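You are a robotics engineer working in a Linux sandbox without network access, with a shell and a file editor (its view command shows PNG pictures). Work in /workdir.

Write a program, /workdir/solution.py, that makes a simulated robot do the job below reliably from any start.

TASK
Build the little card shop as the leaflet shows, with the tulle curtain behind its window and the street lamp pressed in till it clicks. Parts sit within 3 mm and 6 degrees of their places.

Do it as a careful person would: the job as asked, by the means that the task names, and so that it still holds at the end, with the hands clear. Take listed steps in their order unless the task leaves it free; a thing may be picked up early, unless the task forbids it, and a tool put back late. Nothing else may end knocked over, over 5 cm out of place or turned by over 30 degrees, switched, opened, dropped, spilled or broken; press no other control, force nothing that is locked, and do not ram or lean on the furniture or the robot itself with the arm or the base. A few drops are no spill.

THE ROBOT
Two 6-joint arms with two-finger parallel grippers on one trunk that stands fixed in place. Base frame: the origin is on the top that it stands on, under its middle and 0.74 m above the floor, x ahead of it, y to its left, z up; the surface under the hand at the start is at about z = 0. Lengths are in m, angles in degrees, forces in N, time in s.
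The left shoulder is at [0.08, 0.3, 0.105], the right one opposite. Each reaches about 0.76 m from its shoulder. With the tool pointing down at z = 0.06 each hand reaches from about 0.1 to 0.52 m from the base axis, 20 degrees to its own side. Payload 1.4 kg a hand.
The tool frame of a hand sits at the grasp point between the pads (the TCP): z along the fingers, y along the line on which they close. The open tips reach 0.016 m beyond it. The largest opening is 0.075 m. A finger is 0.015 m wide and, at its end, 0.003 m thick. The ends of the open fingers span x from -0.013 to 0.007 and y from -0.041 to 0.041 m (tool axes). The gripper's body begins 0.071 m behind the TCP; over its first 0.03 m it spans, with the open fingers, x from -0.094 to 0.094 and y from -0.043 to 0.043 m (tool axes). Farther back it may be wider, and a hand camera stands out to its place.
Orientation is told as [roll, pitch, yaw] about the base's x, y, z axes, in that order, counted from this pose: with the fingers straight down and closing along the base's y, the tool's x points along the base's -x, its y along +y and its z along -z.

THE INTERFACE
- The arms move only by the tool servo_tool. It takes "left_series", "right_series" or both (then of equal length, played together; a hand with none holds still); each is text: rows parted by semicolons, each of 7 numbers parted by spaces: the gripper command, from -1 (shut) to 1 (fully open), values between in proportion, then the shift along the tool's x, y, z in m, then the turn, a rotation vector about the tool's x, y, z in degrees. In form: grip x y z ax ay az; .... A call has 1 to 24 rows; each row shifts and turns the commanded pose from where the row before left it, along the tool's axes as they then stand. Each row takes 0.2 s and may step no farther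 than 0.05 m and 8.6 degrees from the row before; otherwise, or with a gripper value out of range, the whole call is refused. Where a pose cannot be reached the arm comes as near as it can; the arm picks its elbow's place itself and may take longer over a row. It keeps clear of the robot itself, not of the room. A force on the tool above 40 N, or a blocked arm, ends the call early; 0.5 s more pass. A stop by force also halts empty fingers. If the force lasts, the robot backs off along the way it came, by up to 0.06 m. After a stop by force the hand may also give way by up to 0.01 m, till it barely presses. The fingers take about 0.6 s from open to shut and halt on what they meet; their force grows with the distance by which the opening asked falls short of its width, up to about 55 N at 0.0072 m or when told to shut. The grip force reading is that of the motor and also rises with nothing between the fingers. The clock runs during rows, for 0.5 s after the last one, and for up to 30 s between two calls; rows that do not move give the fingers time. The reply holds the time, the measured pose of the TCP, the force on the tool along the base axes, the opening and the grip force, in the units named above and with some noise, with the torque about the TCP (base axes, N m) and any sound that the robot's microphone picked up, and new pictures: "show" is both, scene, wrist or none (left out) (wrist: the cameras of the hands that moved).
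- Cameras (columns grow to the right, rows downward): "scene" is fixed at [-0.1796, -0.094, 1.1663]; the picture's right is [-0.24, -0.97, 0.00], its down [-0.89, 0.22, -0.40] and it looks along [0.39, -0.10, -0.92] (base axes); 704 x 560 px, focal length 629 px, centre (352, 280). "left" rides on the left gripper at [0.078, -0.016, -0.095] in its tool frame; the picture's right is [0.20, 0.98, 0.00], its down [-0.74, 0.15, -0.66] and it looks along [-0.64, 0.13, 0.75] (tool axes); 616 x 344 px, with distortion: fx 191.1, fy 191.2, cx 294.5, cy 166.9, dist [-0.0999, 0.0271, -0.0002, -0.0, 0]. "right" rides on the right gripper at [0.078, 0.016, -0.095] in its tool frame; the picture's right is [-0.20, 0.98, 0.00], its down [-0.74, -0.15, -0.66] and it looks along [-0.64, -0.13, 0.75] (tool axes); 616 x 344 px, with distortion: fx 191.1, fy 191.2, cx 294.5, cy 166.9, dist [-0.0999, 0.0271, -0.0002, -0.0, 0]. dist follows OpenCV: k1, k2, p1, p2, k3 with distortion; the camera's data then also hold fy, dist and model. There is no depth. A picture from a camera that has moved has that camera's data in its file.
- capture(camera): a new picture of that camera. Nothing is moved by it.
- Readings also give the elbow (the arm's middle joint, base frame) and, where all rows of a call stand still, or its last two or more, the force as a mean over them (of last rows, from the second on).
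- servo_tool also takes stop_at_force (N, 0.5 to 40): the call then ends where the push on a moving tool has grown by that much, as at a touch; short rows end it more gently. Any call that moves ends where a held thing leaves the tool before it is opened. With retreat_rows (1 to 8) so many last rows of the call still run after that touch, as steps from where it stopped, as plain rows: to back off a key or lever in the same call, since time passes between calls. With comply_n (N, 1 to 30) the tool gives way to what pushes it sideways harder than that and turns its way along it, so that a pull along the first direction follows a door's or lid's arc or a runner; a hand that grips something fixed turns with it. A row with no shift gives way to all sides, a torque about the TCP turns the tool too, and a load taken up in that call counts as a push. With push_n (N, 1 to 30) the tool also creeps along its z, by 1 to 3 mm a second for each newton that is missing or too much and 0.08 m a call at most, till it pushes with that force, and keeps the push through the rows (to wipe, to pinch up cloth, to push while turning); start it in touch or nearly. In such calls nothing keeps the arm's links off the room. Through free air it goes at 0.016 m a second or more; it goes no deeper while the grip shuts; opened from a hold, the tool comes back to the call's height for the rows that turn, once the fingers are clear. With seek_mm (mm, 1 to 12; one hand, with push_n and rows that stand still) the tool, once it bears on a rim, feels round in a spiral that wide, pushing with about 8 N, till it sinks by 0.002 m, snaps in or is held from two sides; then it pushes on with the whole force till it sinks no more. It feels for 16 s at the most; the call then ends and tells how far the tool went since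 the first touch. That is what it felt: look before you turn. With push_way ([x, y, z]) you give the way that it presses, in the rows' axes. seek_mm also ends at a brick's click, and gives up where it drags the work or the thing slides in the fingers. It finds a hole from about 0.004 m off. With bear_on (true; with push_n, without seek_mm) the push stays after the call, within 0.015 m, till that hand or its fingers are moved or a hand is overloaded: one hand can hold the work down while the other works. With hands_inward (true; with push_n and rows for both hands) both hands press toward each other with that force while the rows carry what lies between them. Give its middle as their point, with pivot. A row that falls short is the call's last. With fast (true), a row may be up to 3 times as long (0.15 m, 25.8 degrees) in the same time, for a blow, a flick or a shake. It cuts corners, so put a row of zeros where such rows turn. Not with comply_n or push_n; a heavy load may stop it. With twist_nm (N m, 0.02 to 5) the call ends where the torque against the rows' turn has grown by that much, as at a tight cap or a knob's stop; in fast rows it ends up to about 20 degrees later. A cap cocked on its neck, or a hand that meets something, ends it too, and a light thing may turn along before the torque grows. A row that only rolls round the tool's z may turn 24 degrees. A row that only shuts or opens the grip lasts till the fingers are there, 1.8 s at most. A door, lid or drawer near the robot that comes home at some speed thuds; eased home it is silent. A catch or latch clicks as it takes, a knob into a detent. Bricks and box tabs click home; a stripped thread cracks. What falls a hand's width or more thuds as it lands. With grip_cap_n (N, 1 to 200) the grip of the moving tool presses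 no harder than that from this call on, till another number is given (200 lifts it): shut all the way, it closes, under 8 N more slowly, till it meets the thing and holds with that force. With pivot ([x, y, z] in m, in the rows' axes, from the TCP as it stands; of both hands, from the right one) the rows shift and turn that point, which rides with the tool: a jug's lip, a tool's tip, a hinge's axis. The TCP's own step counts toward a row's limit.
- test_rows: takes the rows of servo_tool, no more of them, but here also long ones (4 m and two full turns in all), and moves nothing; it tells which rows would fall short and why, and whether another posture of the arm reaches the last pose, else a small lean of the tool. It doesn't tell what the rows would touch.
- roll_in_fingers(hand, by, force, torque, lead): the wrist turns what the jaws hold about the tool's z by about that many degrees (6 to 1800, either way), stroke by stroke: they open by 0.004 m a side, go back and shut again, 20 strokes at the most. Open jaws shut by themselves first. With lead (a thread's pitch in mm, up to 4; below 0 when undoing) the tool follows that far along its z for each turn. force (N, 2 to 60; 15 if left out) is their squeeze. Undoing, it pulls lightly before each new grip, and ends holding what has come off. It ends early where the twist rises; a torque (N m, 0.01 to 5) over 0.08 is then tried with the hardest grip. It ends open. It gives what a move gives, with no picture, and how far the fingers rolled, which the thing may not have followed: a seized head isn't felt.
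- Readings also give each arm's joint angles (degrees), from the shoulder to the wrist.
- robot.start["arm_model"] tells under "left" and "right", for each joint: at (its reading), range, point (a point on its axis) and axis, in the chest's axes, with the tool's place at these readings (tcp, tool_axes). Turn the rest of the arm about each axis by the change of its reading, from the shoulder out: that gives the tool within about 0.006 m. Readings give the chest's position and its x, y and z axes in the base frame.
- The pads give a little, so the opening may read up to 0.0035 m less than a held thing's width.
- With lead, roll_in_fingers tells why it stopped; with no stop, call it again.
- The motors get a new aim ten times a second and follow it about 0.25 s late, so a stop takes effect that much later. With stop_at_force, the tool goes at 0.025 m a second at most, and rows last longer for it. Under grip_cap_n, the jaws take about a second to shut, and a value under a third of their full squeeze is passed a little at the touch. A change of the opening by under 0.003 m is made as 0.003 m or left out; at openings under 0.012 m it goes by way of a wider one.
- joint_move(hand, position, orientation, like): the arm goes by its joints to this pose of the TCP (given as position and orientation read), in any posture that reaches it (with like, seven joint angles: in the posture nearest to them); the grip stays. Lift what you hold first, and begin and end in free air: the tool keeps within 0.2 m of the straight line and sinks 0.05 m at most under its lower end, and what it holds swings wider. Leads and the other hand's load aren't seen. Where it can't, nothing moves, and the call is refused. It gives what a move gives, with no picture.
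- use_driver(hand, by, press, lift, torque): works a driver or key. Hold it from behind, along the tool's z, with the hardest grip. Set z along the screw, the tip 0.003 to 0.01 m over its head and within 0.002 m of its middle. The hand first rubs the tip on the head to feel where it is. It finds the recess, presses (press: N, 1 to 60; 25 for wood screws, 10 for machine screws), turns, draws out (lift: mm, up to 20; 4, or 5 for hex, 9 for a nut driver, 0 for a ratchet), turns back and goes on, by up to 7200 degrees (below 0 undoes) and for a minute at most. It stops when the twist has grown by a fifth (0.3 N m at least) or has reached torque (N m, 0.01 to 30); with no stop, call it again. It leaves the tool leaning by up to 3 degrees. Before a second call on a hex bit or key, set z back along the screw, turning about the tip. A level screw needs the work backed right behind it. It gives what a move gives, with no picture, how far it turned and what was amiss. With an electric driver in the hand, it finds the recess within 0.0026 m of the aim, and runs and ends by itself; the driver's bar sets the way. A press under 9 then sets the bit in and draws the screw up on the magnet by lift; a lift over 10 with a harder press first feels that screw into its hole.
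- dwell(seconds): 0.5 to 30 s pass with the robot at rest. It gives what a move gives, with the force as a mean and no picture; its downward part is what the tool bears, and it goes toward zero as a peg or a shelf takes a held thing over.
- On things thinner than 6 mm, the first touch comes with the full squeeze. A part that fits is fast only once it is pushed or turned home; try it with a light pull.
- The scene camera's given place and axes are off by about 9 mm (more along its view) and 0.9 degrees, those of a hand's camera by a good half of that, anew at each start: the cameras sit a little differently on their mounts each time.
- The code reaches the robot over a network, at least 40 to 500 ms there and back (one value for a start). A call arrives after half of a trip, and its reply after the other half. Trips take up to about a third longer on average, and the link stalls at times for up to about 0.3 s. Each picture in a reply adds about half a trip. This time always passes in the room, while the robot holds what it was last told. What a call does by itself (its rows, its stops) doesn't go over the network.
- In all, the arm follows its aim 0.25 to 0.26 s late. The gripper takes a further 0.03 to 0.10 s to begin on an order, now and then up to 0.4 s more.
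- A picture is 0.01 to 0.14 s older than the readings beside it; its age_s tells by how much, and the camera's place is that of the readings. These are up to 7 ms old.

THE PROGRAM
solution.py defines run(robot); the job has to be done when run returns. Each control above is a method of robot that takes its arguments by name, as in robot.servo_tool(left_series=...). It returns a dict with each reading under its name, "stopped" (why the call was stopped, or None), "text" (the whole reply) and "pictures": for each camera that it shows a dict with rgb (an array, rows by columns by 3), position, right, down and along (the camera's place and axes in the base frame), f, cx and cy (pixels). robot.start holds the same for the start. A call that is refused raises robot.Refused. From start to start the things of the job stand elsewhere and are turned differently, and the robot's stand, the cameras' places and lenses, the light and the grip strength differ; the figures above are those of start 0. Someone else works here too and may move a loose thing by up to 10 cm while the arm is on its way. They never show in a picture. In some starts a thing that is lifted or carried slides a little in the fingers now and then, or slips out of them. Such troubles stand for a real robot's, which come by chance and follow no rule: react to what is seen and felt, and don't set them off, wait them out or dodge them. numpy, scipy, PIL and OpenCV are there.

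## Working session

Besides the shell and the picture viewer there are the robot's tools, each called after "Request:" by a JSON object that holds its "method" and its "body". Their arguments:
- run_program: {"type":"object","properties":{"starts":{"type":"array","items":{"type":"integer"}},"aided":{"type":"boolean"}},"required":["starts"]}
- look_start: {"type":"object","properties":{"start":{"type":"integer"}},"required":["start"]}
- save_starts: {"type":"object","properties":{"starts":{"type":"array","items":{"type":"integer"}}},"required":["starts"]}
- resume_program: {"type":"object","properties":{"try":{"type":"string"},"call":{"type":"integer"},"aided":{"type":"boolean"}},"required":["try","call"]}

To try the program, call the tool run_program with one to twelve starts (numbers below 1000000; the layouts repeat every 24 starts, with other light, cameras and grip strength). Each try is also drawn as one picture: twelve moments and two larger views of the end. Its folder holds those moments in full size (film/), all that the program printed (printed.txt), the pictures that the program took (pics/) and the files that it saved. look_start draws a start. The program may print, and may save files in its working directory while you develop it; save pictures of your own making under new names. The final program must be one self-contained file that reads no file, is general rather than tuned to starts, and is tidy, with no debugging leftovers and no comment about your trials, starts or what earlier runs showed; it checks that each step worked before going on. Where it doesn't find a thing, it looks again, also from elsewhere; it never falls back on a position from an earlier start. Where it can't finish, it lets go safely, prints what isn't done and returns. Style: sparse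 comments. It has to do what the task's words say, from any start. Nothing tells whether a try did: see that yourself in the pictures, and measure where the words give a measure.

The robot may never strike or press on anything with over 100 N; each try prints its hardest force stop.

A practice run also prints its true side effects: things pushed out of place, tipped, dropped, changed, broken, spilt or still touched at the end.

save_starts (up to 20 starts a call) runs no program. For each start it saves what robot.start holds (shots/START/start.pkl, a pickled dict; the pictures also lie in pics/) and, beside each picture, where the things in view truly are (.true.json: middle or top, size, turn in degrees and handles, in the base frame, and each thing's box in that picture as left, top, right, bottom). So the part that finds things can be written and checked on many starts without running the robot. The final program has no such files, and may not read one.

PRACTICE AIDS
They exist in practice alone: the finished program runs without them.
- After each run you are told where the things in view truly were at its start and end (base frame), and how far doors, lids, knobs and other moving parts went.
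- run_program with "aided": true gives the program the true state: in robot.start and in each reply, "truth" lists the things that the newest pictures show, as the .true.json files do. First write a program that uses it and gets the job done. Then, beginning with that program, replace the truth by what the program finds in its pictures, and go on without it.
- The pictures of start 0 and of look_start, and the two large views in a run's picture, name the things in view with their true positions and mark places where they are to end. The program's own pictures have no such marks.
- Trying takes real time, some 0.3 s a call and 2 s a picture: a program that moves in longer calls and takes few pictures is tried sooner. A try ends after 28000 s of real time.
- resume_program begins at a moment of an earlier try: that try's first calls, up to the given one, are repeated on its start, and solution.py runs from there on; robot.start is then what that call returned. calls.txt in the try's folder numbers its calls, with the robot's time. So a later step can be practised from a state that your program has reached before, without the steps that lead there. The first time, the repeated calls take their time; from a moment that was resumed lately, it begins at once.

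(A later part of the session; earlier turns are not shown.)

```bash
cd /workdir && cat src/g_arm.py src/h_plan.py
```

```text
# ---------------------------------------------------------------- motion

LAG = np.array([.2, .45, .42, .27, .4, .33])
PARKED = np.array([0, 10, 70, 80, 90, 0.])
MOST_SAG = np.array([.6, 2, 3, 1.5, .6, .6])
STIFFNESS = np.array([80, 80, 80, 40, 10, 10.])
SIDESTEPS = np.vstack([(0, 0)] + [circle(r, 0, sides=10)[:, :2] for r in (7, 15, 25, 36)])


class Trouble(Exception):
    """A step did not go as it should."""


class NoWay(Trouble):
    """A motion could not be planned."""


class Astray(Trouble):
    def __init__(self, thing):
        super().__init__(f'the {thing.name} is not where it was')
        self.thing = thing


def servo_rows(path, opening):
    poses = MOTORS.pose(path)
    return ['%.4f %.6f %.6f %.6f %.4f %.4f %.4f' % (min(opening / 37.5 - 1, 1), *v[:3] / 1000, *v[3:])
            for v in vector(inv(poses[:-1]) @ poses[1:])]


class Arm:
    """The right arm; q is what its motors read and aim what they were last told."""

    def __init__(self, robot):
        self.robot, self.model, self.clicked = robot, Kinematics(USUAL), False
        self.note(robot.start)
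        self.aim, self.opening = self.q, self.gap
        self.sag, self.in_step = np.array([0, .45, -.5, .2, 0, 0]), False

    def note(self, reply):
        roll, pitch, yaw = reply['right_orientation']
        self.q = MOTORS.joints(shift(*np.asarray(reply['right_position']) * 1000) @ turn('z', yaw)
                               @ turn('y', pitch) @ turn('x', roll) @ DOWN)
        self.gap, self.reply = max(reply['right_finger_gap'] * 1000, 0), reply
        self.clicked |= any(word in reply.get('text', '') for word in ('snap', 'click'))

    @property
    def pose(self):
        return self.model.pose(self.q)

    def send(self, path, **options):
        """Plays joint angles as rows, with more rows between those far apart; tells whether all were reached."""
        aims, reached = [self.aim], True
        for q in np.reshape(path, (-1, 6)):
            step = vector(inv(MOTORS.pose(aims[-1])) @ MOTORS.pose(q))
            size = max(np.linalg.norm(step[:3]) / 32, np.linalg.norm(step[3:]) / 7,
                       np.abs(q - aims[-1]).max() / 8)
            aims.extend(np.linspace(aims[-1], q, int(size) + 2)[1:])
        rows = servo_rows(aims, self.opening)
        for i in range(0, len(rows), 24):
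            self.note(self.robot.servo_tool(right_series=';'.join(rows[i:i + 24]), **options))
            if self.reply['stopped']:
                self.aim, self.in_step = self.q, False
                raise Trouble(self.reply['stopped'])
            reached &= 'out of reach' not in self.reply['text']
        self.aim, self.in_step = (aims[-1], self.in_step) if reached else (self.q - self.sag, False)
        return reached

    def go(self, path, free=True, **options):
        """Follows a path, allowing for each joint's sag and friction; in free air it learns the sag."""
        path = np.reshape(path, (-1, 6))
        steps = np.diff(np.vstack([self.q, path]), axis=0)
        if self.send(path - self.sag + LAG * np.clip(steps / .12, -1, 1), **options) and free:
            self.learn(self.q - path[-1], .6 * (np.abs(steps[-1]) > .4))
        if free and np.linalg.norm(self.pose[:3, 3] - self.model.pose(path[-1])[:3, 3]) > 18:
            self.in_step = False
            raise Trouble('the hand did not get where it was sent')

    def falls_short(self, path, opening):
        """Asks the robot whether it can follow a path, on which its own body may be in the way."""
        path = np.vstack([np.linspace(self.aim, path[0], 9)[:-1], np.subtract(path[-17:], self.sag)])
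        text = self.robot.test_rows(right_series=';'.join(servo_rows(path, opening)))['text']
        return any(int(row) > 7 for row in re.findall(r'\d+', text.split('(')[0]))

    def learn(self, error, gain):
        """Adds to the sag, but not what a nearly straight elbow makes of a tiny error in reach."""
        straight = np.clip((60 - self.q[2]) / 20, 0, 1)
        error = error - straight * error[2] * np.array([0, -.5, 1, -.5, 0, 0])
        self.sag = np.clip(self.sag + gain * error, -MOST_SAG, MOST_SAG)

    def nudge(self, step):
        """Moves some joints by a little, each with a run-up, while friction holds the others."""
        q, moved = self.q + step, step != 0
        rest = np.where(moved, q - self.sag, self.aim)
        self.send(rest + moved * (LAG * np.c_[[-1, -1, 1, 1, 0]] - np.c_[[.5, .5, 0, 0, 0]]))
        self.learn(self.q - q, .4 * moved)

    def ease(self):
        """Takes the strain off the joints."""
        self.send(self.q - self.sag)

    def dip(self, angle):
        """Turns the shoulder alone, which lowers or raises the hand along a known arc."""
        aim = np.tile(self.aim, (3, 1))
        aim[:, 1] = self.q[1] - self.sag[1] + np.sign(angle) * LAG[1] + angle * np.array([.4, .8, 1])
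        self.send(aim)

    def press(self, point, force):
        """Bears straight down with a force at a frame fixed to the tool."""
        down = -(self.pose @ point)[2, :3]
        turns = np.degrees(np.degrees(force * down @ self.model.jacobian(self.q, point)[:3] / 1000) / STIFFNESS)
        self.send(np.linspace(self.aim, self.q - self.sag + turns + LAG * np.clip(turns, -1, 1), 4)[1:])

    def set_aim(self):
        """Ties the servo's aim to a known pose; for free air only."""
        self.aim, T = self.q, MOTORS.pose(self.q)
        angles = Rotation.from_matrix((T @ DOWN)[:3, :3]).as_euler('xyz', degrees=True)
        self.note(self.robot.joint_move(hand='right', position=(T[:3, 3] / 1000).tolist(),
                                        orientation=angles.tolist(),
                                        like=self.reply['right_joint angles']))
        self.in_step = True

    def fingers(self, opening):
        self.opening = opening
        self.send(self.aim, grip_cap_n=200)

    def slacken(self):
        """Holds on with hardly any force."""
        self.send([self.aim] * 4, grip_cap_n=1)

    def look(self):
        return View(self.robot.capture(camera='right')['pictures']['right'], self.gap, self.model)


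def within_reach(model, hands, pivots, most):
    """Leans poses outward about the pivots by as little as the joints allow.

    Gives the joint angles (NaN where no lean will do) and the lean.
    """
    angles = np.arange(0, most + .1, .4)
    wrist = (hands @ inv(WRIST_TO_TCP))[..., :3, 3] - BASE
    hinge = shift(*np.moveaxis(pivots, -1, 0)) @ turn('z', np.degrees(np.arctan2(wrist[..., 1], wrist[..., 0])))
    q = model.joints(hinge[..., None, :, :] @ turn('y', -angles) @ (inv(hinge) @ hands)[..., None, :, :])
    ok = model.room(q) > 1
    first = ok.argmax(-1)
    q = np.take_along_axis(q, first[..., None, None], -2)[..., 0, :]
    return np.where(ok.any(-1)[..., None], q, np.nan), angles[first]


def straight(a, b, step=8.):
    """Poses from a (left out) to b."""
    v = vector(inv(a) @ b)
    n = int(max(np.linalg.norm(v[:3]) / step, np.linalg.norm(v[3:]) / step * 2)) + 1
    return a @ frame(np.linspace(0, 1, n + 1)[1:, None] * v)


class Space:
    """Knows what stands in the way of the hand and its load."""

    def __init__(self, model, obstacles, gap, load=None):
        self.model, self.obstacles = model, obstacles + [(ROOM, np.eye(4))]
        self.bodies = [(hand_shape(round(gap)), np.eye(4)), (CAMERA, np.eye(4))] + ([load] if load else [])
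        self.corners = np.vstack([apply(T, shape.corners) for shape, T in self.bodies])

    def height(self, hands):
        return apply(hands, self.corners)[..., 2].min(-1)

    def from_foot(self, hands):
        return np.min([separation(shape, hands @ T, [(ARM_FOOT, EYE)]) for shape, T in self.bodies], 0)

    def clearance(self, q):
        shoulder, elbow, forearm, hands = self.model.links(np.reshape(q, (-1, 6)))
        out = [separation(shape, hands @ T, self.obstacles) for shape, T in self.bodies] + [self.from_foot(hands) + 8]
        bones = np.concatenate([apply(shoulder, grid([0], [0], range(100, 265, 40))),
                                apply(elbow, grid(range(0, 245, 40), [0], [50])),
                                forearm[:, None, :3, 3]], 1)
        out += [shape.distance(apply(inv(T), bones), 65).min(1) - 35 for shape, T in self.obstacles]
        return np.min(out, 0)

    def clearance_between(self, a, b):
        """The least clearance on each of the ways from joint angles a to b."""
        return self.clearance(np.linspace(a, b, 5)[1:]).reshape(4, -1).min(0)

    def column(self, q, ceiling):
        """Joint angles that lift the hand from q till all of it is over the ceiling.

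        It steps aside where the joints or the arm's foot do not let it go straight up.
        """
        path, T = [q], self.model.pose(q)
        foot = self.corners[apply(T, self.corners)[:, 2].argmin()]
        while self.height(T) < ceiling:
            ways = shift(*SIDESTEPS.T, min(15, ceiling + 1 - self.height(T))) @ T
            q, lean = within_reach(self.model, ways, apply(ways, [foot])[:, 0], 10)
            k = np.flatnonzero(np.isfinite(q).all(1))
            if not len(k) or len(path) > 20:
                raise NoWay('no way up for the hand')
            if k[0] or lean[0] > 3 or self.from_foot(ways[:1])[0] < 30:
                cost = ((SIDESTEPS[k] ** 2).sum(1) / 200 + lean[k] / 3 - self.from_foot(self.model.pose(q[k])) / 6
                        + 20 * np.exp(-self.clearance_between(path[-1], q[k]) / 2.5))
                k = k[cost.argsort()]
            path.append(q[k[0]])
            T = self.model.pose(path[-1])

    def route(self, a, b, ceiling):
        """Joint angles from a to b, with the forearm raised so as to pass over everything."""
        need = min(self.clearance([a, b]).min(), 25) - 1
        floor = min(self.height(self.model.pose([a, b])).min(), ceiling) - 1
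        direct = np.linspace(a, b, int(np.abs(b - a).max() / 6) + 2)
        bow = (np.sin(np.linspace(0, np.pi, len(direct)))[:, None] ** .6).round(6)
        paths = [direct - bow * [0, shoulder, elbow - shoulder * .7, 0, 0, 0]
                 for elbow, shoulder in sorted(grid(range(0, 41, 4), range(0, 31, 10)).tolist(), key=sum)]
        high = [np.r_[q[0], PARKED[1:5], q[5]] for q in (a, b)]
        paths.append(np.vstack([np.linspace(*leg, 12) for leg in zip([a] + high, high + [b])]))
        for q in paths:
            if (self.model.room(q[1:]).min() > min(self.model.room(a), 0)
                    and self.height(self.model.pose(q)).min() > floor and self.clearance(q).min() > need):
                return q[1:]
        raise NoWay('no free way for the arm')


# ---------------------------------------------------------------- choosing a grasp

def grasps(part, lying):
    """Poses of the TCP in a part's frame, the side and tilt of each, and how poor a hold each is."""
    step = 15 if part.round else 90 if part.shape in (COUNTER, CHIMNEY) else 180
    holds = grid([0], FALLEN[part.shape][1]) if lying else part.holds
    side, tilt, k = grid(range(0, 360, step), span(175 if lying else 55, 5), range(len(holds))).T
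    x, z = holds[k.astype(int)].T
    cost = np.hypot((x - x[0]) / 25, (z - z[0]) / 8) + (0 if lying else (tilt / 25) ** 2)
    if part.shape is LAMP and not lying:
        cost += (z < LANTERN) * (tilt / 10) ** 2
    return shift(x, 0, z) @ turn('z', side) @ turn('y', tilt) @ DOWN @ shift(z=-11 * lying), side, tilt, cost


def width(part, grasp):
    """The part's breadth between the fingers."""
    corners = part.shape.corners
    return 2 * apply(inv(grasp), corners[corners[:, 2] > min(grasp[2, 3] - 14, corners[:, 2].max() - 1)])[:, 1].max()


def site_cost(model, obstacles, part, site, poses, rise, play):
    """How awkward each grasp is for a part at a site, with the fingers open by play."""
    sites, hands = shift(z=[0, rise]) @ site, site @ poses
    q, lean = within_reach(model, sites[:, None] @ poses, sites[:, None, :3, 3], 4)
    cost = 2 * np.exp(-model.room(q).min(0).clip(0) / 3) + 2 * lean[0] + lean[1] + (hands[:, 2, 1] / .25) ** 2
    rolled = model.room(q + np.sign(q) * [0, 0, 0, 0, 0, 4]).min(0)
    cost[(rolled < 1) | (hands[:, 2, 2] > -.5) | (np.abs(hands[:, 2, 1]) > .4)] = np.inf
    gaps = np.round([width(part, G) + play for G in poses])
    for gap in np.unique(gaps):
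        k, space = (gaps == gap) & np.isfinite(cost), Space(model, obstacles, gap)
        if k.any():
            clear = np.minimum(space.clearance(q[0, k]), space.height(hands[k]))
            cost[k] += np.where(clear > 1, 6 * np.exp(-clear.clip(0) / 2.5), np.inf)
            cost[k] += (30 - space.from_foot(hands[k])) / 4
    return cost


def rank_grasps(model, obstacles, part, start, depth, site):
    """(cost, grasp, site) for the ways to carry a part from start, where it sits that deep, to a site; best first."""
    poses, side, tilt, cost = grasps(part, bool(fallen(start)))
    for grasp in part.failures:
        cost += 4 * (np.linalg.norm(vector(inv(grasp) @ poses), axis=1) < 12)
    take = cost + site_cost(model, obstacles, part, start, poses, depth + 6, part.play)
    if np.isinf(take).all():
        return []
    if part.shape is LAMP and site.depth:
        # Held by its lantern it swings; held by its foot it goes in only part of the way.
        leave = site_cost(model, obstacles, part, shift(z=6) @ site.pose, poses, 6, 11) + 9 * (poses[:, 2, 3] == LANTERN)
    else:
        leave = site_cost(model, obstacles, part, site.pose, poses, site.depth + 4, 11)
    i, j = np.flatnonzero(np.isfinite(take)), np.flatnonzero(np.isfinite(leave))
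    i, j = (index[k] for index, k in zip((i, j), np.nonzero(tilt[i, None] == tilt[j])))
    spin = side[j] - side[i]
    same = (spin * part.turns % 360 == 0) & (np.abs(turn('z', spin) @ poses[i] - poses[j]).max((1, 2)) < .1)
    i, j, spin = i[same], j[same], spin[same]
    best = np.argsort(take[i] + leave[j])
    best = best[np.sort(np.unique(i[best], return_index=True)[1])][:200]
    return [(take[i[k]] + leave[j[k]], poses[i[k]], site.turned(spin[k])) for k in best]
```

```bash
cd /workdir && cat src/i_bench.py
```

```text
# ---------------------------------------------------------------- the work place

def spread_out(q, count):
    """Of many joint angles, a few that differ as much as can be."""
    chosen = [0]
    for _ in range(count - 1):
        apart = np.linalg.norm((q[:, None] - q[chosen]) * [1.5, 1, 1, 1, 1, .5], axis=2)
        chosen.append(apart.min(1).argmax())
    return list(q[chosen])


class Bench:
    """Keeps track of where things are, and moves the hand about between them."""

    def __init__(self, robot):
        self.arm, self.random = Arm(robot), np.random.default_rng(1)
        self.plinth, self.rack = Thing('plinth', PLINTH), Thing('rack', RACK)
        self.parts, self.load, self.margin = kit(self.plinth, self.rack), None, 45
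        for part in self.parts:
            if part.slot:
                part.base, part.local = self.rack, part.slot.local

    def family(self, thing):
        """A thing and all that it carries, each with its pose in the thing's frame."""
        members = {thing: EYE}
        for part in self.parts:
            if part.base is thing:
                members.update({member: part.local @ T for member, T in self.family(part).items()})
        return members

    def obstacles(self, *others):
        roots = [t for t in [self.plinth, self.rack] + self.parts if t.base is None and t.local is not None]
        return [(thing.shape, root.pose @ T) for root in roots for thing, T in self.family(root).items()
                if thing not in others]

    def space(self):
        load = self.load and (self.load.shape, self.load.local)
        return Space(self.arm.model, self.obstacles(), max(self.arm.gap, self.arm.opening), load)

    def ceiling(self):
        tops = [apply(T, shape.corners)[:, 2].max() for shape, T in self.obstacles()]
        return max([POST_TOP] + tops) + self.margin + 6 * bool(self.load)

    def rise(self):
        path = self.space().column(self.arm.q, self.ceiling())
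        if len(path) > 1:
            self.arm.go(path[1:])
        if not self.arm.in_step:
            self.arm.set_aim()

    def travel(self, q):
        self.rise()
        self.arm.go(self.space().route(self.arm.q, q, self.ceiling()))

    def joints(self, hand, pivot):
        q, _ = within_reach(self.arm.model, hand, pivot, 12)
        if np.isnan(q).any():
            raise NoWay('out of reach')
        return q

    def way_down(self, hand, pivot):
        """Joint angles from over the ceiling down to a pose of the hand."""
        return self.space().column(self.joints(hand, pivot), self.ceiling())[::-1]

    def viewpoints(self, target, near, far, slant=0, count=20000):
        """Joint angles, over the ceiling, from which the camera has a point well in view."""
        model, space, draw = self.arm.model, self.space(), lambda a, b: self.random.uniform(a, b, count)
        lean, wide = (20 + slant / 2, 1.2) if self.load else (40 + slant, .7 + slant / 60)
        cameras = turn('z', draw(-180, 180)) @ turn('x', draw(-lean, lean)) @ turn('y', draw(-lean, lean)) @ DOWN @ MOUNT
        sight = unit(np.c_[draw(-wide, wide), draw(-.5, -.2), np.ones(count)])
        sight *= draw(near, far)[:, None]
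        rays = (cameras[:, :3, :3] @ sight[..., None])[..., 0]
        cameras[:, :3, 3] = target - rays
        hands = cameras @ inv(model.mount)
        k = (unit(rays)[:, 2] < slant / 100 - .6) & (from_base(hands) > 150) & (from_base(hands @ inv(WRIST_TO_TCP)) > 115)
        if self.load:
            mount = inv(self.load.local) @ model.mount
            k &= ~self.load.shape.hides(mount[:3, 3], apply(mount, sight), 25)
        seen = k.copy()
        for shape, T in self.obstacles():
            spot = apply(inv(T), [target])
            if shape.distance(spot)[0] > 1:
                seen[seen] = ~shape.hides(spot[0], apply(inv(T), cameras[seen, :3, 3]), 0)
        q = model.joints(hands[seen if seen.sum() > k.sum() / 10 else k])
        q = q[(model.room(q) > 3) & (q[:, 0] < 50) & (q[:, 2] > 30)][:2000]
        q = q[space.height(model.pose(q)) > self.ceiling() + 8][:400]
        return q[space.clearance(q) > 25] if len(q) else q

    def tour(self, stops):
        """Takes a picture at each of the joint angles, the nearest first."""
        views = []
        while stops:
            with contextlib.suppress(NoWay):
                self.travel(stops.pop(np.abs(stops - self.arm.q).max(1).argmin()))
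            views.append(self.arm.look())
        return views

    def watch(self, targets, near, far):
        """Takes a picture of each of the points, from a place that is not far to go to."""
        views = []
        for target in targets:
            q = self.viewpoints(target, near, far)
            if len(q):
                views += self.tour([q[np.abs(q - self.arm.q).max(1).argsort()[len(q) // 20]]])
        return views

    def circle_round(self, target, count, near=170, far=300):
        """Takes pictures of a point from different sides."""
        for extra, slant in ((0, 0), (100, 0), (200, 30)):
            q = self.viewpoints(target, near, far + extra, slant)
            if len(q) > 20:
                break
        return self.tour(spread_out(q[np.abs(q - self.arm.q).max(1).argsort()] if len(q) else self.arm.q[None], count))

    def sweep(self):
        """Pictures of the whole work place."""
        rounds = [(r, a) for r, way in ((440, 1), (190, -1)) for a in [25, -8, -40, -72, -105][::way]]
        return self.watch([apply(shift(*BASE) @ turn('z', a), [(r, 0, 0)])[0] for r, a in rounds], 280, 340)

    def screens(self, view, *others):
        held = [(self.load.shape, view.hand @ self.load.local)] if self.load and self.load not in others else []
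        return [view.fingers, (ARM_FOOT, EYE), (UPPER_ARM, view.shoulder)] + held + self.obstacles(*others)

    def sights(self, views, *others):
        return [(view, EYE, self.screens(view, *others)) for view in views]

    def floors(self, views):
        """Those of the pictures in which the plinth's floor can be read."""
        for view in views:
            view.board = read_floor(view, [view.fingers])
        return [view for view in views if view.board]

    def calibrate(self, floors):
        """Looks at the plinth from all round and fits the arm to that; gives the pictures."""
        for _ in range(4):
            self.plinth.put(level(floors[-1].camera @ floors[-1].board[0], 0))
            views = self.circle_round(apply(self.plinth.pose, [(0, 25, FLOOR)])[0], 9)
            fresh = self.floors(views)
            for used in (floors + fresh, fresh) if len(fresh) > 5 else ():
                model, errors = calibrate(self.arm.model, used)
                if errors.max() < 4:
                    self.arm.model, self.margin = model, 14
                    used[-1].place(model)
                    self.plinth.put(level(used[-1].camera @ used[-1].board[0], 0))
                    return views
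            floors = fresh or floors
        raise Trouble('the arm could not be calibrated')

    def survey(self):
        self.arm.opening, views, floors = 10, [], []
        for _ in range(3):
            if not floors:
                views = self.sweep()
                floors = self.floors(views)
        if not floors:
            raise Trouble('the plinth is nowhere to be seen')
        views += self.calibrate(floors)
        for view in views:
            view.place(self.arm.model)
        loose = [self.rack] + [part for part in self.parts if not part.slot]
        for thing in sorted(loose, key=lambda thing: -thing.shape.high[0]):
            self.search(thing, views)
        for thing in loose:
            if thing.local is None or not self.confirm(thing):
                self.find(thing)

    def assembly(self, thing):
        """The shape and the coloured points of a thing with all that it carries."""
        family = self.family(thing)
        return (joined([(member.shape, T) for member, T in family.items()]),
                [(apply(T, [point])[0], colour) for member, T in family.items()
                 for point, colour in PAINT.get(member.shape, [])])

    def match(self, thing, T, views, reach, swing):
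        """Fits a thing's outline near T; gives the pose and the support."""
        shape, sights = self.assembly(thing)[0], self.sights(views, *self.family(thing))
        sights.sort(key=lambda s: -len(s[0].outline(shape, T, s[2])[0]) / np.sum((s[0].camera - T)[:3, 3] ** 2))
        middle = apply(T, [(thing.shape.low + thing.shape.high) / 2])[0]
        radius = np.abs(apply(T, shape.corners) - middle)[:, :2].max()
        swing = 0 if thing.round and not fallen(T) else swing
        ranges = span(reach, 1.5), span(reach, 1.5), 0, 0, 0, span(swing, min(100 / radius, 7.5))
        if thing.dropped:
            return fit(shape, T, sights[:6], ranges, (9, 9, 1.5, 3, 3, swing + .1), 1., inv(T) @ shift(*middle))
        play = 1 if thing.base is None else 4
        return fit(shape, level(T, T[2, 3]), sights[:6], ranges, (9, 9, .3 * play, .1 * play, .1 * play, swing + .1), 1.)

    def room_on_table(self, z, limit, *others):
        """For each cell of the table, how far the nearest thing is at a height."""
        taken = self.obstacles(*others) + [(ROOM, EYE), (ARM_FOOT, EYE)]
        return np.min([shape.distance(apply(inv(T), TABLE + [0, 0, z]), limit) for shape, T in taken], 0)

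    def search(self, thing, views, near=None):
        """Looks for a thing by its colours and outline; tells whether it seems to be there.

        A dropped thing may lie in any way, on the table or on something flat.
        """
        (shape, paint), family, found = self.assembly(thing), self.family(thing), [(0, None, 0)]
        small = shape.high[0] < 25
        for floor in (0, RACK_FLOOR, FLOOR) if thing.dropped else (0,):
            allowed = self.room_on_table(floor + 4, 10, *family) > 3
            if floor:
                allowed &= self.room_on_table(floor - 2, 10, *family) < 0
            if near is not None:
                allowed &= np.linalg.norm(TABLE[..., :2] - near[:2], axis=2) < 200
            for A in attitudes(thing.shape)[:None if thing.dropped else 1] if paint and allowed.any() else ():
                A, circuit = shift(z=floor) @ A, 360 if fallen(A) else 1 if thing.round else 360 / thing.turns
                peaks = colour_peaks([(apply(A, [point])[0], colour) for point, colour in paint], views,
                                     np.arange(0, circuit, 15 if small else 4), allowed, 3)
                found += [(colour, *self.match(thing, T @ A, views, 7.5, 45 if small else 6))
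                          for colour, T in peaks if colour > .2]
        colour, T, support = max(found, key=lambda f: f[0] * f[2])
        self.found = colour, support
        if colour * support > .15:
            thing.put(T)
        return colour * support > .15

    def locate(self, thing, views, reach, swing):
        """Renews a thing's pose from pictures; tells whether it is there."""
        T, support = self.match(thing, thing.pose, views, reach, swing)
        self.support = support
        if support > .39:
            thing.put(T, thing.base)
        return support > .39

    def confirm(self, thing):
        """Looks closely at where a thing seems to be; tells whether it is there."""
        views = self.circle_round(thing.middle + [0, 0, 12], 4 if thing is self.rack or thing.dropped else 2, 150, 260)
        if thing.shape is ROOF:
            thing.put(max((self.match(thing, thing.pose @ turn('z', a), views, 3, 2) for a in (0, 180)),
                          key=lambda f: f[1])[0])
        return self.locate(thing, views, 6, 4) and (thing is not self.plinth or self.track_plinth(views[-1]))

    def find(self, thing):
        """Looks for a thing round where it last was, and then everywhere."""
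        for n, near in enumerate([thing.local[:3, 3]] * 2 * (thing.local is not None) + [None] * 2):
            thing.dropped |= n > 0 and thing.shape in FALLEN
            views = self.sweep() if near is None else self.circle_round(near + [0, 0, 20], 4, 260, 360)
            if thing is self.plinth and any(self.track_plinth(view) for view in views[::-1]):
                return
            if self.search(thing, views, near) and self.confirm(thing):
                return
        raise Trouble(f'the {thing.name} is nowhere to be seen')

    def read_plinth(self, view):
        """The plinth's pose from its floor, or None where that does not show."""
        view.board = read_floor(view, self.screens(view, self.plinth), self.plinth.pose)
        if view.board:
            T, cov = view.camera @ view.board[0], view.board[1]
            off = vector(inv(T) @ level(T, 0))[2:5]
            return T @ frame(cov[:, 2:5] @ np.linalg.solve(cov[2:5, 2:5] + np.diag([.5, .15, .15]) ** 2, off))

    def track_plinth(self, view):
        """Renews the plinth's pose from its floor, its outline or its walls; tells whether it was seen."""
        known, T, support = self.plinth.pose, self.read_plinth(view), 1
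        if T is None or np.linalg.norm((T - known)[:3, 3]) > 5:
            fits = [align(PLINTH, U, self.sights([view], self.plinth), level(U, 0), (1, 1, .2, .05, .05, .4))
                    for U in (known, T) if U is not None]
            T, support = max(fits, key=lambda f: f[1])
            view.dbg = support
        if support > .47:
            self.plinth.put(T)
        return support > .47 or self.match(self.plinth, known, [view], 1.5, 0)[1] > .39

    def track(self, host, views):
        """Renews the pose of what a part stands in or goes into."""
        if not (self.track_plinth(views[-1]) if host is self.plinth else host is None or self.locate(host, views, 1.5, 0)):
            raise Astray(host.base or host)

    def stance(self, part, views):
        """The pose in which a part that has been set in shows in pictures, and the support for it."""
        racked, sights = part.base is self.rack, self.sights(views, part)
        lean = 12 * (racked or part.shape in CARDS)
        ranges = span(15 if racked else 1.5, 1.5), span(1.5, 1.5), 0, span(lean, 1), 0, 0
        T, support = fit(part.shape, part.pose, sights, ranges, (1 + 8 * racked, 1, .5, lean / 2 + .7, .7, 1), 1., shift(z=4))
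        fits = [(T, support)]
        for side in (-1, 1) if lean and not racked else ():
            poses = part.pose @ jams(part.shape, side)
            T = poses[score_poses(part.shape, part.pose, poses, sights, 1.).argmax()]
            T, support = align(part.shape, T, sights, T, (1, .5, .3, 1, .3, .5))
            fits.append((T, support - .05))
        return max(fits, key=lambda f: f[1])

    def examine(self, part):
        """Looks at a part that has been set in; gives its pose as seen, or None if it does not show there."""
        top, views = apply(part.pose, [(0, 0, part.shape.high[2] + 2)])[0], []
        host = self.rack if part.base is self.rack else self.plinth
        if np.linalg.norm((self.arm.pose[:3, 3] - top)[:2]) < 60:
            views.append(self.arm.look())
        if part.shape in CARDS or host is self.rack or not views:
            views += self.circle_round(top, 2, 150, 240)
        T, support = self.stance(part, views)
        if support < .43 or tilt_of(T) > 2.5:
            views += self.circle_round(top, 4, 150, 240)
            self.track(host, views)
            T, support = self.stance(part, views)
        self.seen = support, vector(inv(part.pose) @ T), len(views)
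        return T if support > .38 else None
```

```bash
cd /workdir && cat src/j_build.py; cat dev/hook.py dev/x6.py
```

```text
# ---------------------------------------------------------------- picking up and setting in

# Offsets along and across the fingers at which a mouth is felt for; the third finds its rim.
FEEL = [(0, 0), (0, 0), (0, 4.5), (0, 0), (1.6, 0), (-1.6, 0), (0, 1.4), (0, -1.4), (3.2, 0), (-3.2, 0),
        (1.6, 1.4), (-1.6, -1.4), (-1.6, 1.4), (1.6, -1.4), (4.8, 0), (-4.8, 0)]


class Handler(Bench):
    """Moves one part at a time; site is where the part in the hand is to go."""

    def __init__(self, robot):
        super().__init__(robot)
        self.site = self.grasp = self.grip = self.imprint = None
        self.twist, self.missing, self.unchecked, self.shaken = 1, [], [], False

    def take(self, part, grasp):
        """Notes how a part lies in the fingers that have just closed on it, and how it shows there."""
        arm = self.arm
        off = vector(inv(arm.pose) @ part.pose @ grasp)
        self.load, self.grasp, self.grip = part, grasp, arm.gap
        part.seated, part.dropped, part.sway = False, False, 0
        part.base, part.local = arm, frame(off * [1, 0, 1, 0, 1, 0]) @ inv(grasp)
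        view, lean = arm.look(), 1 if part.round else .15
        screens = self.screens(view, part)
        shown, _ = fit(part.shape, part.local, [(view, view.hand, screens)],
                       (span(3, .5), span(1, .5), 0, 0, 0, 0), (2, .6, .15, lean + .3, lean, .3), about=grasp)
        self.imprint = Imprint(view, part.shape, shown, screens)
        self.shown = shown
        if not part.slot:
            part.local = shown

    def check_load(self, view):
        self.load.local = self.imprint.follow(view, self.obstacles()) @ self.load.local

    def spot(self, part, views, reach):
        """Renews the pose of a part that is about to be picked up."""
        if part.base in (self.plinth, self.rack):
            self.track(part.base, views)
        elif not self.locate(part.base or part, views, 1.5 if part.base else reach, 0 if part.base else reach):
            raise Astray(part.base or part)

    def approach(self, part, grasp):
        """Joint angles down to where the fingertips are just over a part."""
        hand = part.pose @ grasp
        rise = apply(part.pose, part.shape.corners)[:, 2].max() + 11 - apply(hand, [(0, 0, 15)])[0, 2]
        with contextlib.suppress(NoWay):
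            return self.way_down(hand @ shift(z=rise / hand[2, 2]), hand[:3, 3])
        return self.way_down(shift(z=rise) @ hand, hand[:3, 3])

    def reach_for(self, part, grasp):
        arm, hand = self.arm, part.pose @ grasp
        goal = arm.model.pose(self.joints(hand, hand[:3, 3]))
        for _ in range(3):
            if np.linalg.norm((arm.pose - goal)[:3, 3]) > 2:
                arm.go(arm.model.joints(straight(arm.pose, goal)), stop_at_force=15)
                arm.ease()

    def straddle(self, part, grasp):
        """Lowers the open fingers astride a card that leans, so that they will close on it upright."""
        top = shift(*grasp[:3, 3])
        point = inv(grasp) @ top
        self.hover(part, point, part.pose @ top, 22, True)
        self.track(part.base, [self.arm.look()])
        self.alight(part, point, part.pose @ top @ shift(y=part.bias), 0)
        self.arm.ease()

    def close_on(self, part, grasp, reach):
        arm, breadth = self.arm, width(part, grasp)
        arm.opening = breadth + part.play
        self.travel(self.approach(part, grasp)[0])
        views = [arm.look()]
        self.spot(part, views, 9)
        arm.go(self.approach(part, grasp))
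        views.append(arm.look())
        self.spot(part, views, 4.5)
        reach(part, grasp)
        arm.fingers(0)
        if abs(arm.gap + 1 - breadth) > 1.5 + breadth / 6:
            raise Trouble('the fingers did not close on it')
        self.take(part, grasp)

    def lift(self, depth):
        """Draws the part in the hand out of its seat and up."""
        start = self.load.pose
        self.arm.go([self.carry_to(T) for T in straight(start, shift(z=depth + 4) @ start, 4)])
        self.rise()
        self.check_load(self.arm.look())

    def carry_to(self, pose):
        """Joint angles that bring the part in the hand to a pose."""
        return self.joints(pose @ inv(self.load.local), pose[:3, 3])

    def sight(self):
        """Renews the poses of the part in the hand and of what it goes into."""
        view = self.arm.look()
        self.check_load(view)
        if self.load.shape is not ROOF:
            self.track(self.site.host, [view])

    def line_up(self):
        """Brings the part in the hand to just over its mouth."""
        def way():
            over = shift(z=self.site.depth + 10) @ self.site.pose
            return self.way_down(over @ inv(self.load.local), over[:3, 3])
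        self.travel(way()[0])
        self.sight()
        self.arm.go(way())
        self.sight()

    def landing(self, part, point, target):
        """Where the shoulder alone would bring a frame fixed to the tool down to the level of a target.

        Gives the other joints' errors there, the same in mm, the shoulder's turn, and its turn per mm.
        """
        model, q = self.arm.model, self.arm.q.copy()
        J = model.jacobian(q, point)
        for _ in range(3):
            miss = vector(inv(target) @ model.pose(q) @ point)
            q[1] -= miss[2] / J[2, 1]
        J = model.jacobian(q, point)
        used = [0, 1, 3] if part.round else [0, 1, 3, 5]
        rows = [0, 1, 2, 5][:len(used)]
        error = np.zeros(6)
        error[used] = np.linalg.solve(J[rows][:, used], miss[rows])
        error[1] = 0
        lever = np.hypot(J[0], J[1]) + np.abs(np.radians(J[5])) * part.shape.high[0]
        return error, np.abs(error) * lever, q[1] - self.arm.q[1], -1 / J[2, 1]

    def hover(self, part, point, target, height, free):
        """Goes to where a turn of the shoulder alone brings the point down by a height, to the target."""
        self.arm.ease()
        q = self.joints(target @ inv(point), target[:3, 3])
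        self.arm.go(q - [0, height * self.landing(part, point, target)[3], 0, 0, 0, 0], free=free)
        self.arm.ease()

    def alight(self, part, point, target, beyond):
        """Takes fine aim from where the hand hovers, and lets it down."""
        for within in np.linspace(.3, .6, 8):
            error, size, *_ = self.landing(part, point, target)
            if size.max() < within:
                break
            self.arm.nudge(-error * (size >= within))
        *_, drop, per_mm = self.landing(part, point, target)
        self.arm.dip(drop + beyond * per_mm)

    def offset(self):
        """Where the part in the hand is against its seat."""
        return (self.load.pose - self.site.pose)[:3, 3]

    def lower(self, height, **options):
        """Moves the part in the hand straight to a height above its seat."""
        x, y, now = self.offset()
        heights = np.linspace(now, height, int(abs(now - height) / 5) + 3)[1:]
        self.arm.go([self.carry_to(shift(x, y, h) @ self.site.pose) for h in heights], free=False, **options)

    def try_mouth(self, x, y, look):
        """Lets the part down at an offset from its mouth; gives how far it went in."""
        part, site = self.load, self.site
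        mouth = shift(x, y, site.depth)
        self.hover(part, part.local, site.pose @ mouth, 4, look)
        if look:
            self.sight()
        self.alight(part, part.local, site.pose @ mouth, 4)
        self.lower(site.depth - 10)
        return site.depth - self.offset()[2]

    def enter(self):
        """Lowers the part into its mouth, feeling round for it where it is not met at once."""
        part, site = self.load, self.site
        enough = {ROOF: 4.3, LAMP: 3.9}.get(part.shape, 5.2 if site.depth < 10 else 6.3)
        across = np.degrees(np.arctan2(-part.local[1, 0], part.local[1, 1]))
        for n, (x, y, _) in enumerate(apply(turn('z', across), np.c_[FEEL, np.zeros(len(FEEL))])):
            sunk = self.try_mouth(x, y, n % 3 == 0)
            if sunk > enough:
                return
            self.lower(site.depth + (14 if n < 2 else 4) + max(-sunk, 0))
            if n == 2 and sunk < -.5:
                part.local = part.local @ shift(z=sunk - 1.5)
                view = self.arm.look()
                self.imprint = Imprint(view, part.shape, part.local, self.screens(view, part))
        self.missing.append(site.host.base or site.host)
        raise Trouble('it would not go in')

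    def wedge(self):
        """Twists a card in its loose slot till both its ends bear, so that it stays upright."""
        T, roll = self.load.pose, self.arm.q[5]
        self.twist = math.copysign(5, roll if abs(roll) > 105 else -self.twist)
        goal = T @ turn('z', self.twist - yaw_of(inv(self.site.pose) @ T))
        self.arm.go([self.carry_to(U) for U in straight(T, goal, 2)], free=False)

    def click_in(self):
        """Presses the lamp home; a lamp held by its foot is first taken anew by its lantern."""
        arm, lamp = self.arm, self.load
        held_at = inv(lamp.local)[2, 3]
        if held_at < LANTERN - 20:
            arm.ease()
            arm.ease()
            arm.fingers(self.grip + 11)
            lamp.local = lamp.local @ shift(z=held_at - LANTERN)
            self.lower(2)
            arm.ease()
            arm.fingers(0)
            self.grip, view = arm.gap, arm.look()
            self.imprint = Imprint(view, lamp.shape, lamp.local, self.screens(view, lamp))
        for force in (8, 14, 20, 26, 32, 38):
            if not arm.clicked and arm.gap > 10 and np.linalg.norm(self.offset()) < 10:
                arm.press(lamp.local, force)
        if not arm.clicked:
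            raise Trouble('it did not click')

    def release(self):
        part, site, arm = self.load, self.site, self.arm
        arm.ease()
        arm.ease()
        if part.slot:
            arm.slacken()
        arm.fingers(self.grip + 11)
        self.load, part.base, part.local = None, site.host, site.local
        part.seated, part.dropped = site.host is part.home.host, bool(fallen(site.local))
        part.settings += part.seated

    def settle(self):
        """Presses the part in the hand to the bottom of its seat and lets go of it."""
        part, site = self.load, self.site
        if part.shape is LAMP and site.depth:
            self.click_in()
        elif site.depth:
            self.arm.press(part.local, 6)
        if part.shape in CARDS and site.host is not self.rack:
            self.wedge()
        self.release()
        self.unchecked += [part] * bool(site.depth)
        self.shaken |= part.seated
        self.rise()

    def set_in(self):
        self.line_up()
        self.arm.clicked = False
        if self.site.depth:
            self.enter()
        if not 0 < self.site.depth < 10:
            self.lower(-3, stop_at_force=18)
        self.settle()


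# ================================================================ dev
import pickle, time
np.set_printoptions(precision=2, suppress=True, linewidth=170)
LOG = []; TAG = ['']; TRUTH = {}
NAMES = {'counter': 'little shop counter', 'dress form': 'little dress form', 'lamp': 'little street lamp', 'roof': 'lattice roof',
         'chimney': 'brick chimney', 'left pot': 'little rose pot', 'right pot': 'little rose pot', 'curtain': 'tulle curtain',
         'rear wall': 'striped rear wall', 'left wall': 'short side wall', 'right wall': 'short side wall', 'gate': 'arched gate',
         'front wall': 'shop front wall', 'sign': 'roof sign', 'plinth': 'shop plinth'}
B = [None]


def note_truth(r):
    d = {}
    for t in r.get('truth') or []:
        T = shift(t['centre'][0] * 1000, t['centre'][1] * 1000, t['foot_top_z'][0] * 1000) @ turn('z', t['yaw'])
        if not any(np.linalg.norm(T - U) < 3 for U, _ in d.get(t['name'], [])):
            d.setdefault(t['name'], []).append((T, t))
    TRUTH.update(d)
    return d


def _look(self):
    r = self.robot.capture(camera='right'); p = dict(r['pictures']['right']); note_truth(r); b = B[0]
    v = View(p, self.gap, self.model); v.index = len(LOG)
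    p.update(tag=TAG[0], gap=self.gap / 1000, truth=r.get('truth'), q=self.q, aim=self.aim, model=self.model.values,
             things={t.name: (t.pose, t.local if t is b.load else None) for t in [b.plinth, b.rack] + b.parts if t.local is not None and (t.base is not b.rack or b.rack.local is not None)}, n=COUNT[0], site=b.site.pose if b.load else None, shown=getattr(b, 'shown', None))
    LOG.append(p)
    return v
Arm.look = _look


def true_in_plinth(name, near=None):
    P = TRUTH['shop plinth'][0][0]
    l = [(vector(inv(P) @ T)[[0, 1, 2, 5]], t['tilt']) for T, t in TRUTH.get(NAMES[name], [])]
    return l if near is None or not l else min(l, key=lambda x: np.linalg.norm(x[0][:2] - near[:2, 3]))


def extra(r):
    return [l[:230] for l in r['text'].split('\n') if not l.startswith(('left', 'chest', 'right_', 't:', 'truth', 'right joints'))]


CALLS = []; STATES = {}; RESUME = None; COUNT = [0]


class Spy:
    def __init__(self, robot): self._r = robot
    def __getattr__(self, k):
        f = getattr(self._r, k)
        if k not in ('servo_tool', 'capture', 'joint_move', 'dwell', 'test_rows'): return f
        def g(**kw):
            COUNT[0] += 1
            r = f(**kw)
            if k not in ('capture', 'test_rows'):
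                CALLS.append(dict(n=COUNT[0], kind=k, tag=TAG[0], t=r['t'], force=r['right_ft_force'], torque=r['right_wrist_torque'], gap=r['right_finger_gap'], extra=extra(r), stopped=r['stopped'],
                                  joints=r['right_joint angles'], opts={a: v for a, v in kw.items() if a != 'right_series'}))
                if r['stopped'] or CALLS[-1]['extra']: print('   !! call', COUNT[0], r['stopped'], CALLS[-1]['extra'])
            return r
        return g


_send = Arm.send
def _send2(self, path, **o):
    r = _send(self, path, **o); CALLS[-1].update(aim=self.aim.copy(), q=self.q.copy(), sag=self.sag.copy())
    return r
Arm.send = _send2


def snapshot(b):
    a = b.arm
    STATES[COUNT[0]] = pickle.loads(pickle.dumps(dict(n=COUNT[0], tag=TAG[0], model=a.model.values, arm={k: getattr(a, k) for k in ('aim', 'sag', 'opening', 'in_step')}, load=b.load and b.load.name,
        b={k: v for k, v in vars(b).items() if k in ('shown', 'grip', 'margin', 'grasp', 'twist', 'shaken')}, unchecked=[p.name for p in b.unchecked], imprint=vars(b.imprint) if b.load else None, flags={t.name: (t.seated, t.dropped, t.sway, t.bias, t.settings) for t in b.parts}, truth=TRUTH,
        things={t.name: ('arm' if t.base is a else t.base and t.base.name, t.local) for t in [b.plinth, b.rack] + b.parts},
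        site=b.load and (b.site.host and b.site.host.name, b.site.mouth, b.site.depth, b.site.attitude))))
    return COUNT[0]


def restore(b, S):
    a = b.arm; a.model = Kinematics(S['model']); vars(a).update(S['arm']); vars(b).update(S['b']); COUNT[0] = S['n']; TRUTH.update(S['truth'])
    by = {t.name: t for t in [b.plinth, b.rack] + b.parts}; by['arm'] = a; by[None] = None
    for n, (base, local) in S['things'].items(): by[n].base, by[n].local = by[base], local
    if S['site']: b.site = Site(by[S['site'][0]], *S['site'][1:])
    b.load = by[S['load']]; b.unchecked = [by[n] for n in S.get('unchecked', [])]
    for n, f in S['flags'].items(): by[n].seated, by[n].dropped, by[n].sway, by[n].bias, by[n].settings = f
    if b.load: b.imprint = Imprint.__new__(Imprint); vars(b.imprint).update(S['imprint'])


def save():
    for i in range(0, min(len(LOG), 500), 50): pickle.dump(LOG[i:i + 50], open('log%03d.pkl' % i, 'wb'))
    pickle.dump((CALLS, STATES), open('calls.pkl', 'wb'))

import builtins
def print(*a): builtins.print(*a, file=OUT, flush=True)

def wrap_print(name, show, cls=Builder, before=False):
    f = getattr(cls, name)
    def g(self, *a, **k):
        if before: show(self, *a)
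        r = f(self, *a, **k)
        if not before: show(self, *a)
        return r
    setattr(cls, name, g)
def rel(b): return vector(inv(b.site.pose) @ b.load.pose)
def F(b): return b.arm.reply['right_ft_force']
def truth_of(b, part):
    if not TRUTH or 'shop plinth' not in TRUTH or part.base is b.rack: return ''
    want = inv(b.plinth.pose) @ part.home.pose; want[2, 3] -= 2.5 * (part.home.host is not b.plinth); t = true_in_plinth(part.name, want)
    return 'TRUE %s tilt %s' % (t[0] - vector(want)[[0, 1, 2, 5]], t[1]) if len(t) else ''
def show_load(b, v):
    d = getattr(b.imprint, 'dbg', None); b.imprint.dbg = None
    if d and d[1] > d[0] + .04: print('   load', len(LOG) - 1, '%.2f %.2f' % d[:2], d[2], 'SLID' if d[1] >= d[0] + .1 else '')
wrap_print('lower', lambda b, h: print('   lower %.0f' % h, rel(b), 'F', F(b)))
wrap_print('wedge', lambda b: print('   wedge', rel(b), 'F', F(b)))
wrap_print('straddle', lambda b, p, g: print('   straddle', vector(inv(p.pose @ g) @ b.arm.pose), p.bias))
wrap_print('check_load', show_load)
wrap_print('track_plinth', lambda b, v: print('   plinth', vector(b.plinth.pose)[[0, 1, 2, 5]], np.array(v.dbg).round(2)))
wrap_print('locate', lambda b, t, *a: print('   locate', t.name, len(LOG) - 1, '%.2f' % b.support, vector(t.pose)[[0, 1, 2, 5]]))
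wrap_print('search', lambda b, t, *a: print('   search', t.name, '%.2f %.2f' % b.found, '' if t.local is None else 'tilt %.0f' % tilt_of(t.pose)))
wrap_print('press', lambda a, p, f: print('   press', f, rel(B[0]), 'F', F(B[0])), Arm)
wrap_print('close_on', lambda b, p, g, r: print('==', p.name, 'cost %.1f' % b.cost, 'tilt %.0f' % np.degrees(np.arcsin(g[2, 0])), g[:3, 3], 'to', np.round(b.site.mouth), 'pic', len(LOG), 'call', COUNT[0]), before=True)
wrap_print('lift', lambda b, d: print('   gap %.1f force %.0f' % (b.arm.gap, b.arm.reply['right_grip_force']), 'call', snapshot(b)))
wrap_print('take', lambda b, p, g: print('   take', vector(b.shown @ g), vector(p.local @ g)))
wrap_print('examine', lambda b, p: print(' examine', p.name, '%.2f' % b.seen[0], b.seen[1].round(1), truth_of(b, p), 'pic', len(LOG), np.round(b.seen[2], 2)))
wrap_print('click_in', lambda b: (b.arm.look(), print(' clicked', truth_of(b, b.load))))
wrap_print('advance', lambda b, p: (TAG.__setitem__(0, p.name), snapshot(b)), before=True)
wrap_print('recover', lambda b, t: print(' recover', COUNT[0], len(LOG)), before=True)
wrap_print('survey', lambda b: TAG.__setitem__(0, 'survey'), before=True)
_init = Builder.__init__
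def _init2(self, robot):
    _init(self, robot); B[0] = self
    if RESUME: restore(self, RESUME); self.survey = lambda: None
Builder.__init__ = _init2
_run = run


def run(robot):
    global OUT; OUT = open('dev.txt', 'w')
    try:
        _run(Spy(robot)); B[0].arm.look(); print('t', B[0].arm.reply['t'])
    except Exception:
        import traceback; print('CRASH', traceback.format_exc())
    finally:
        save(); OUT.close()
```

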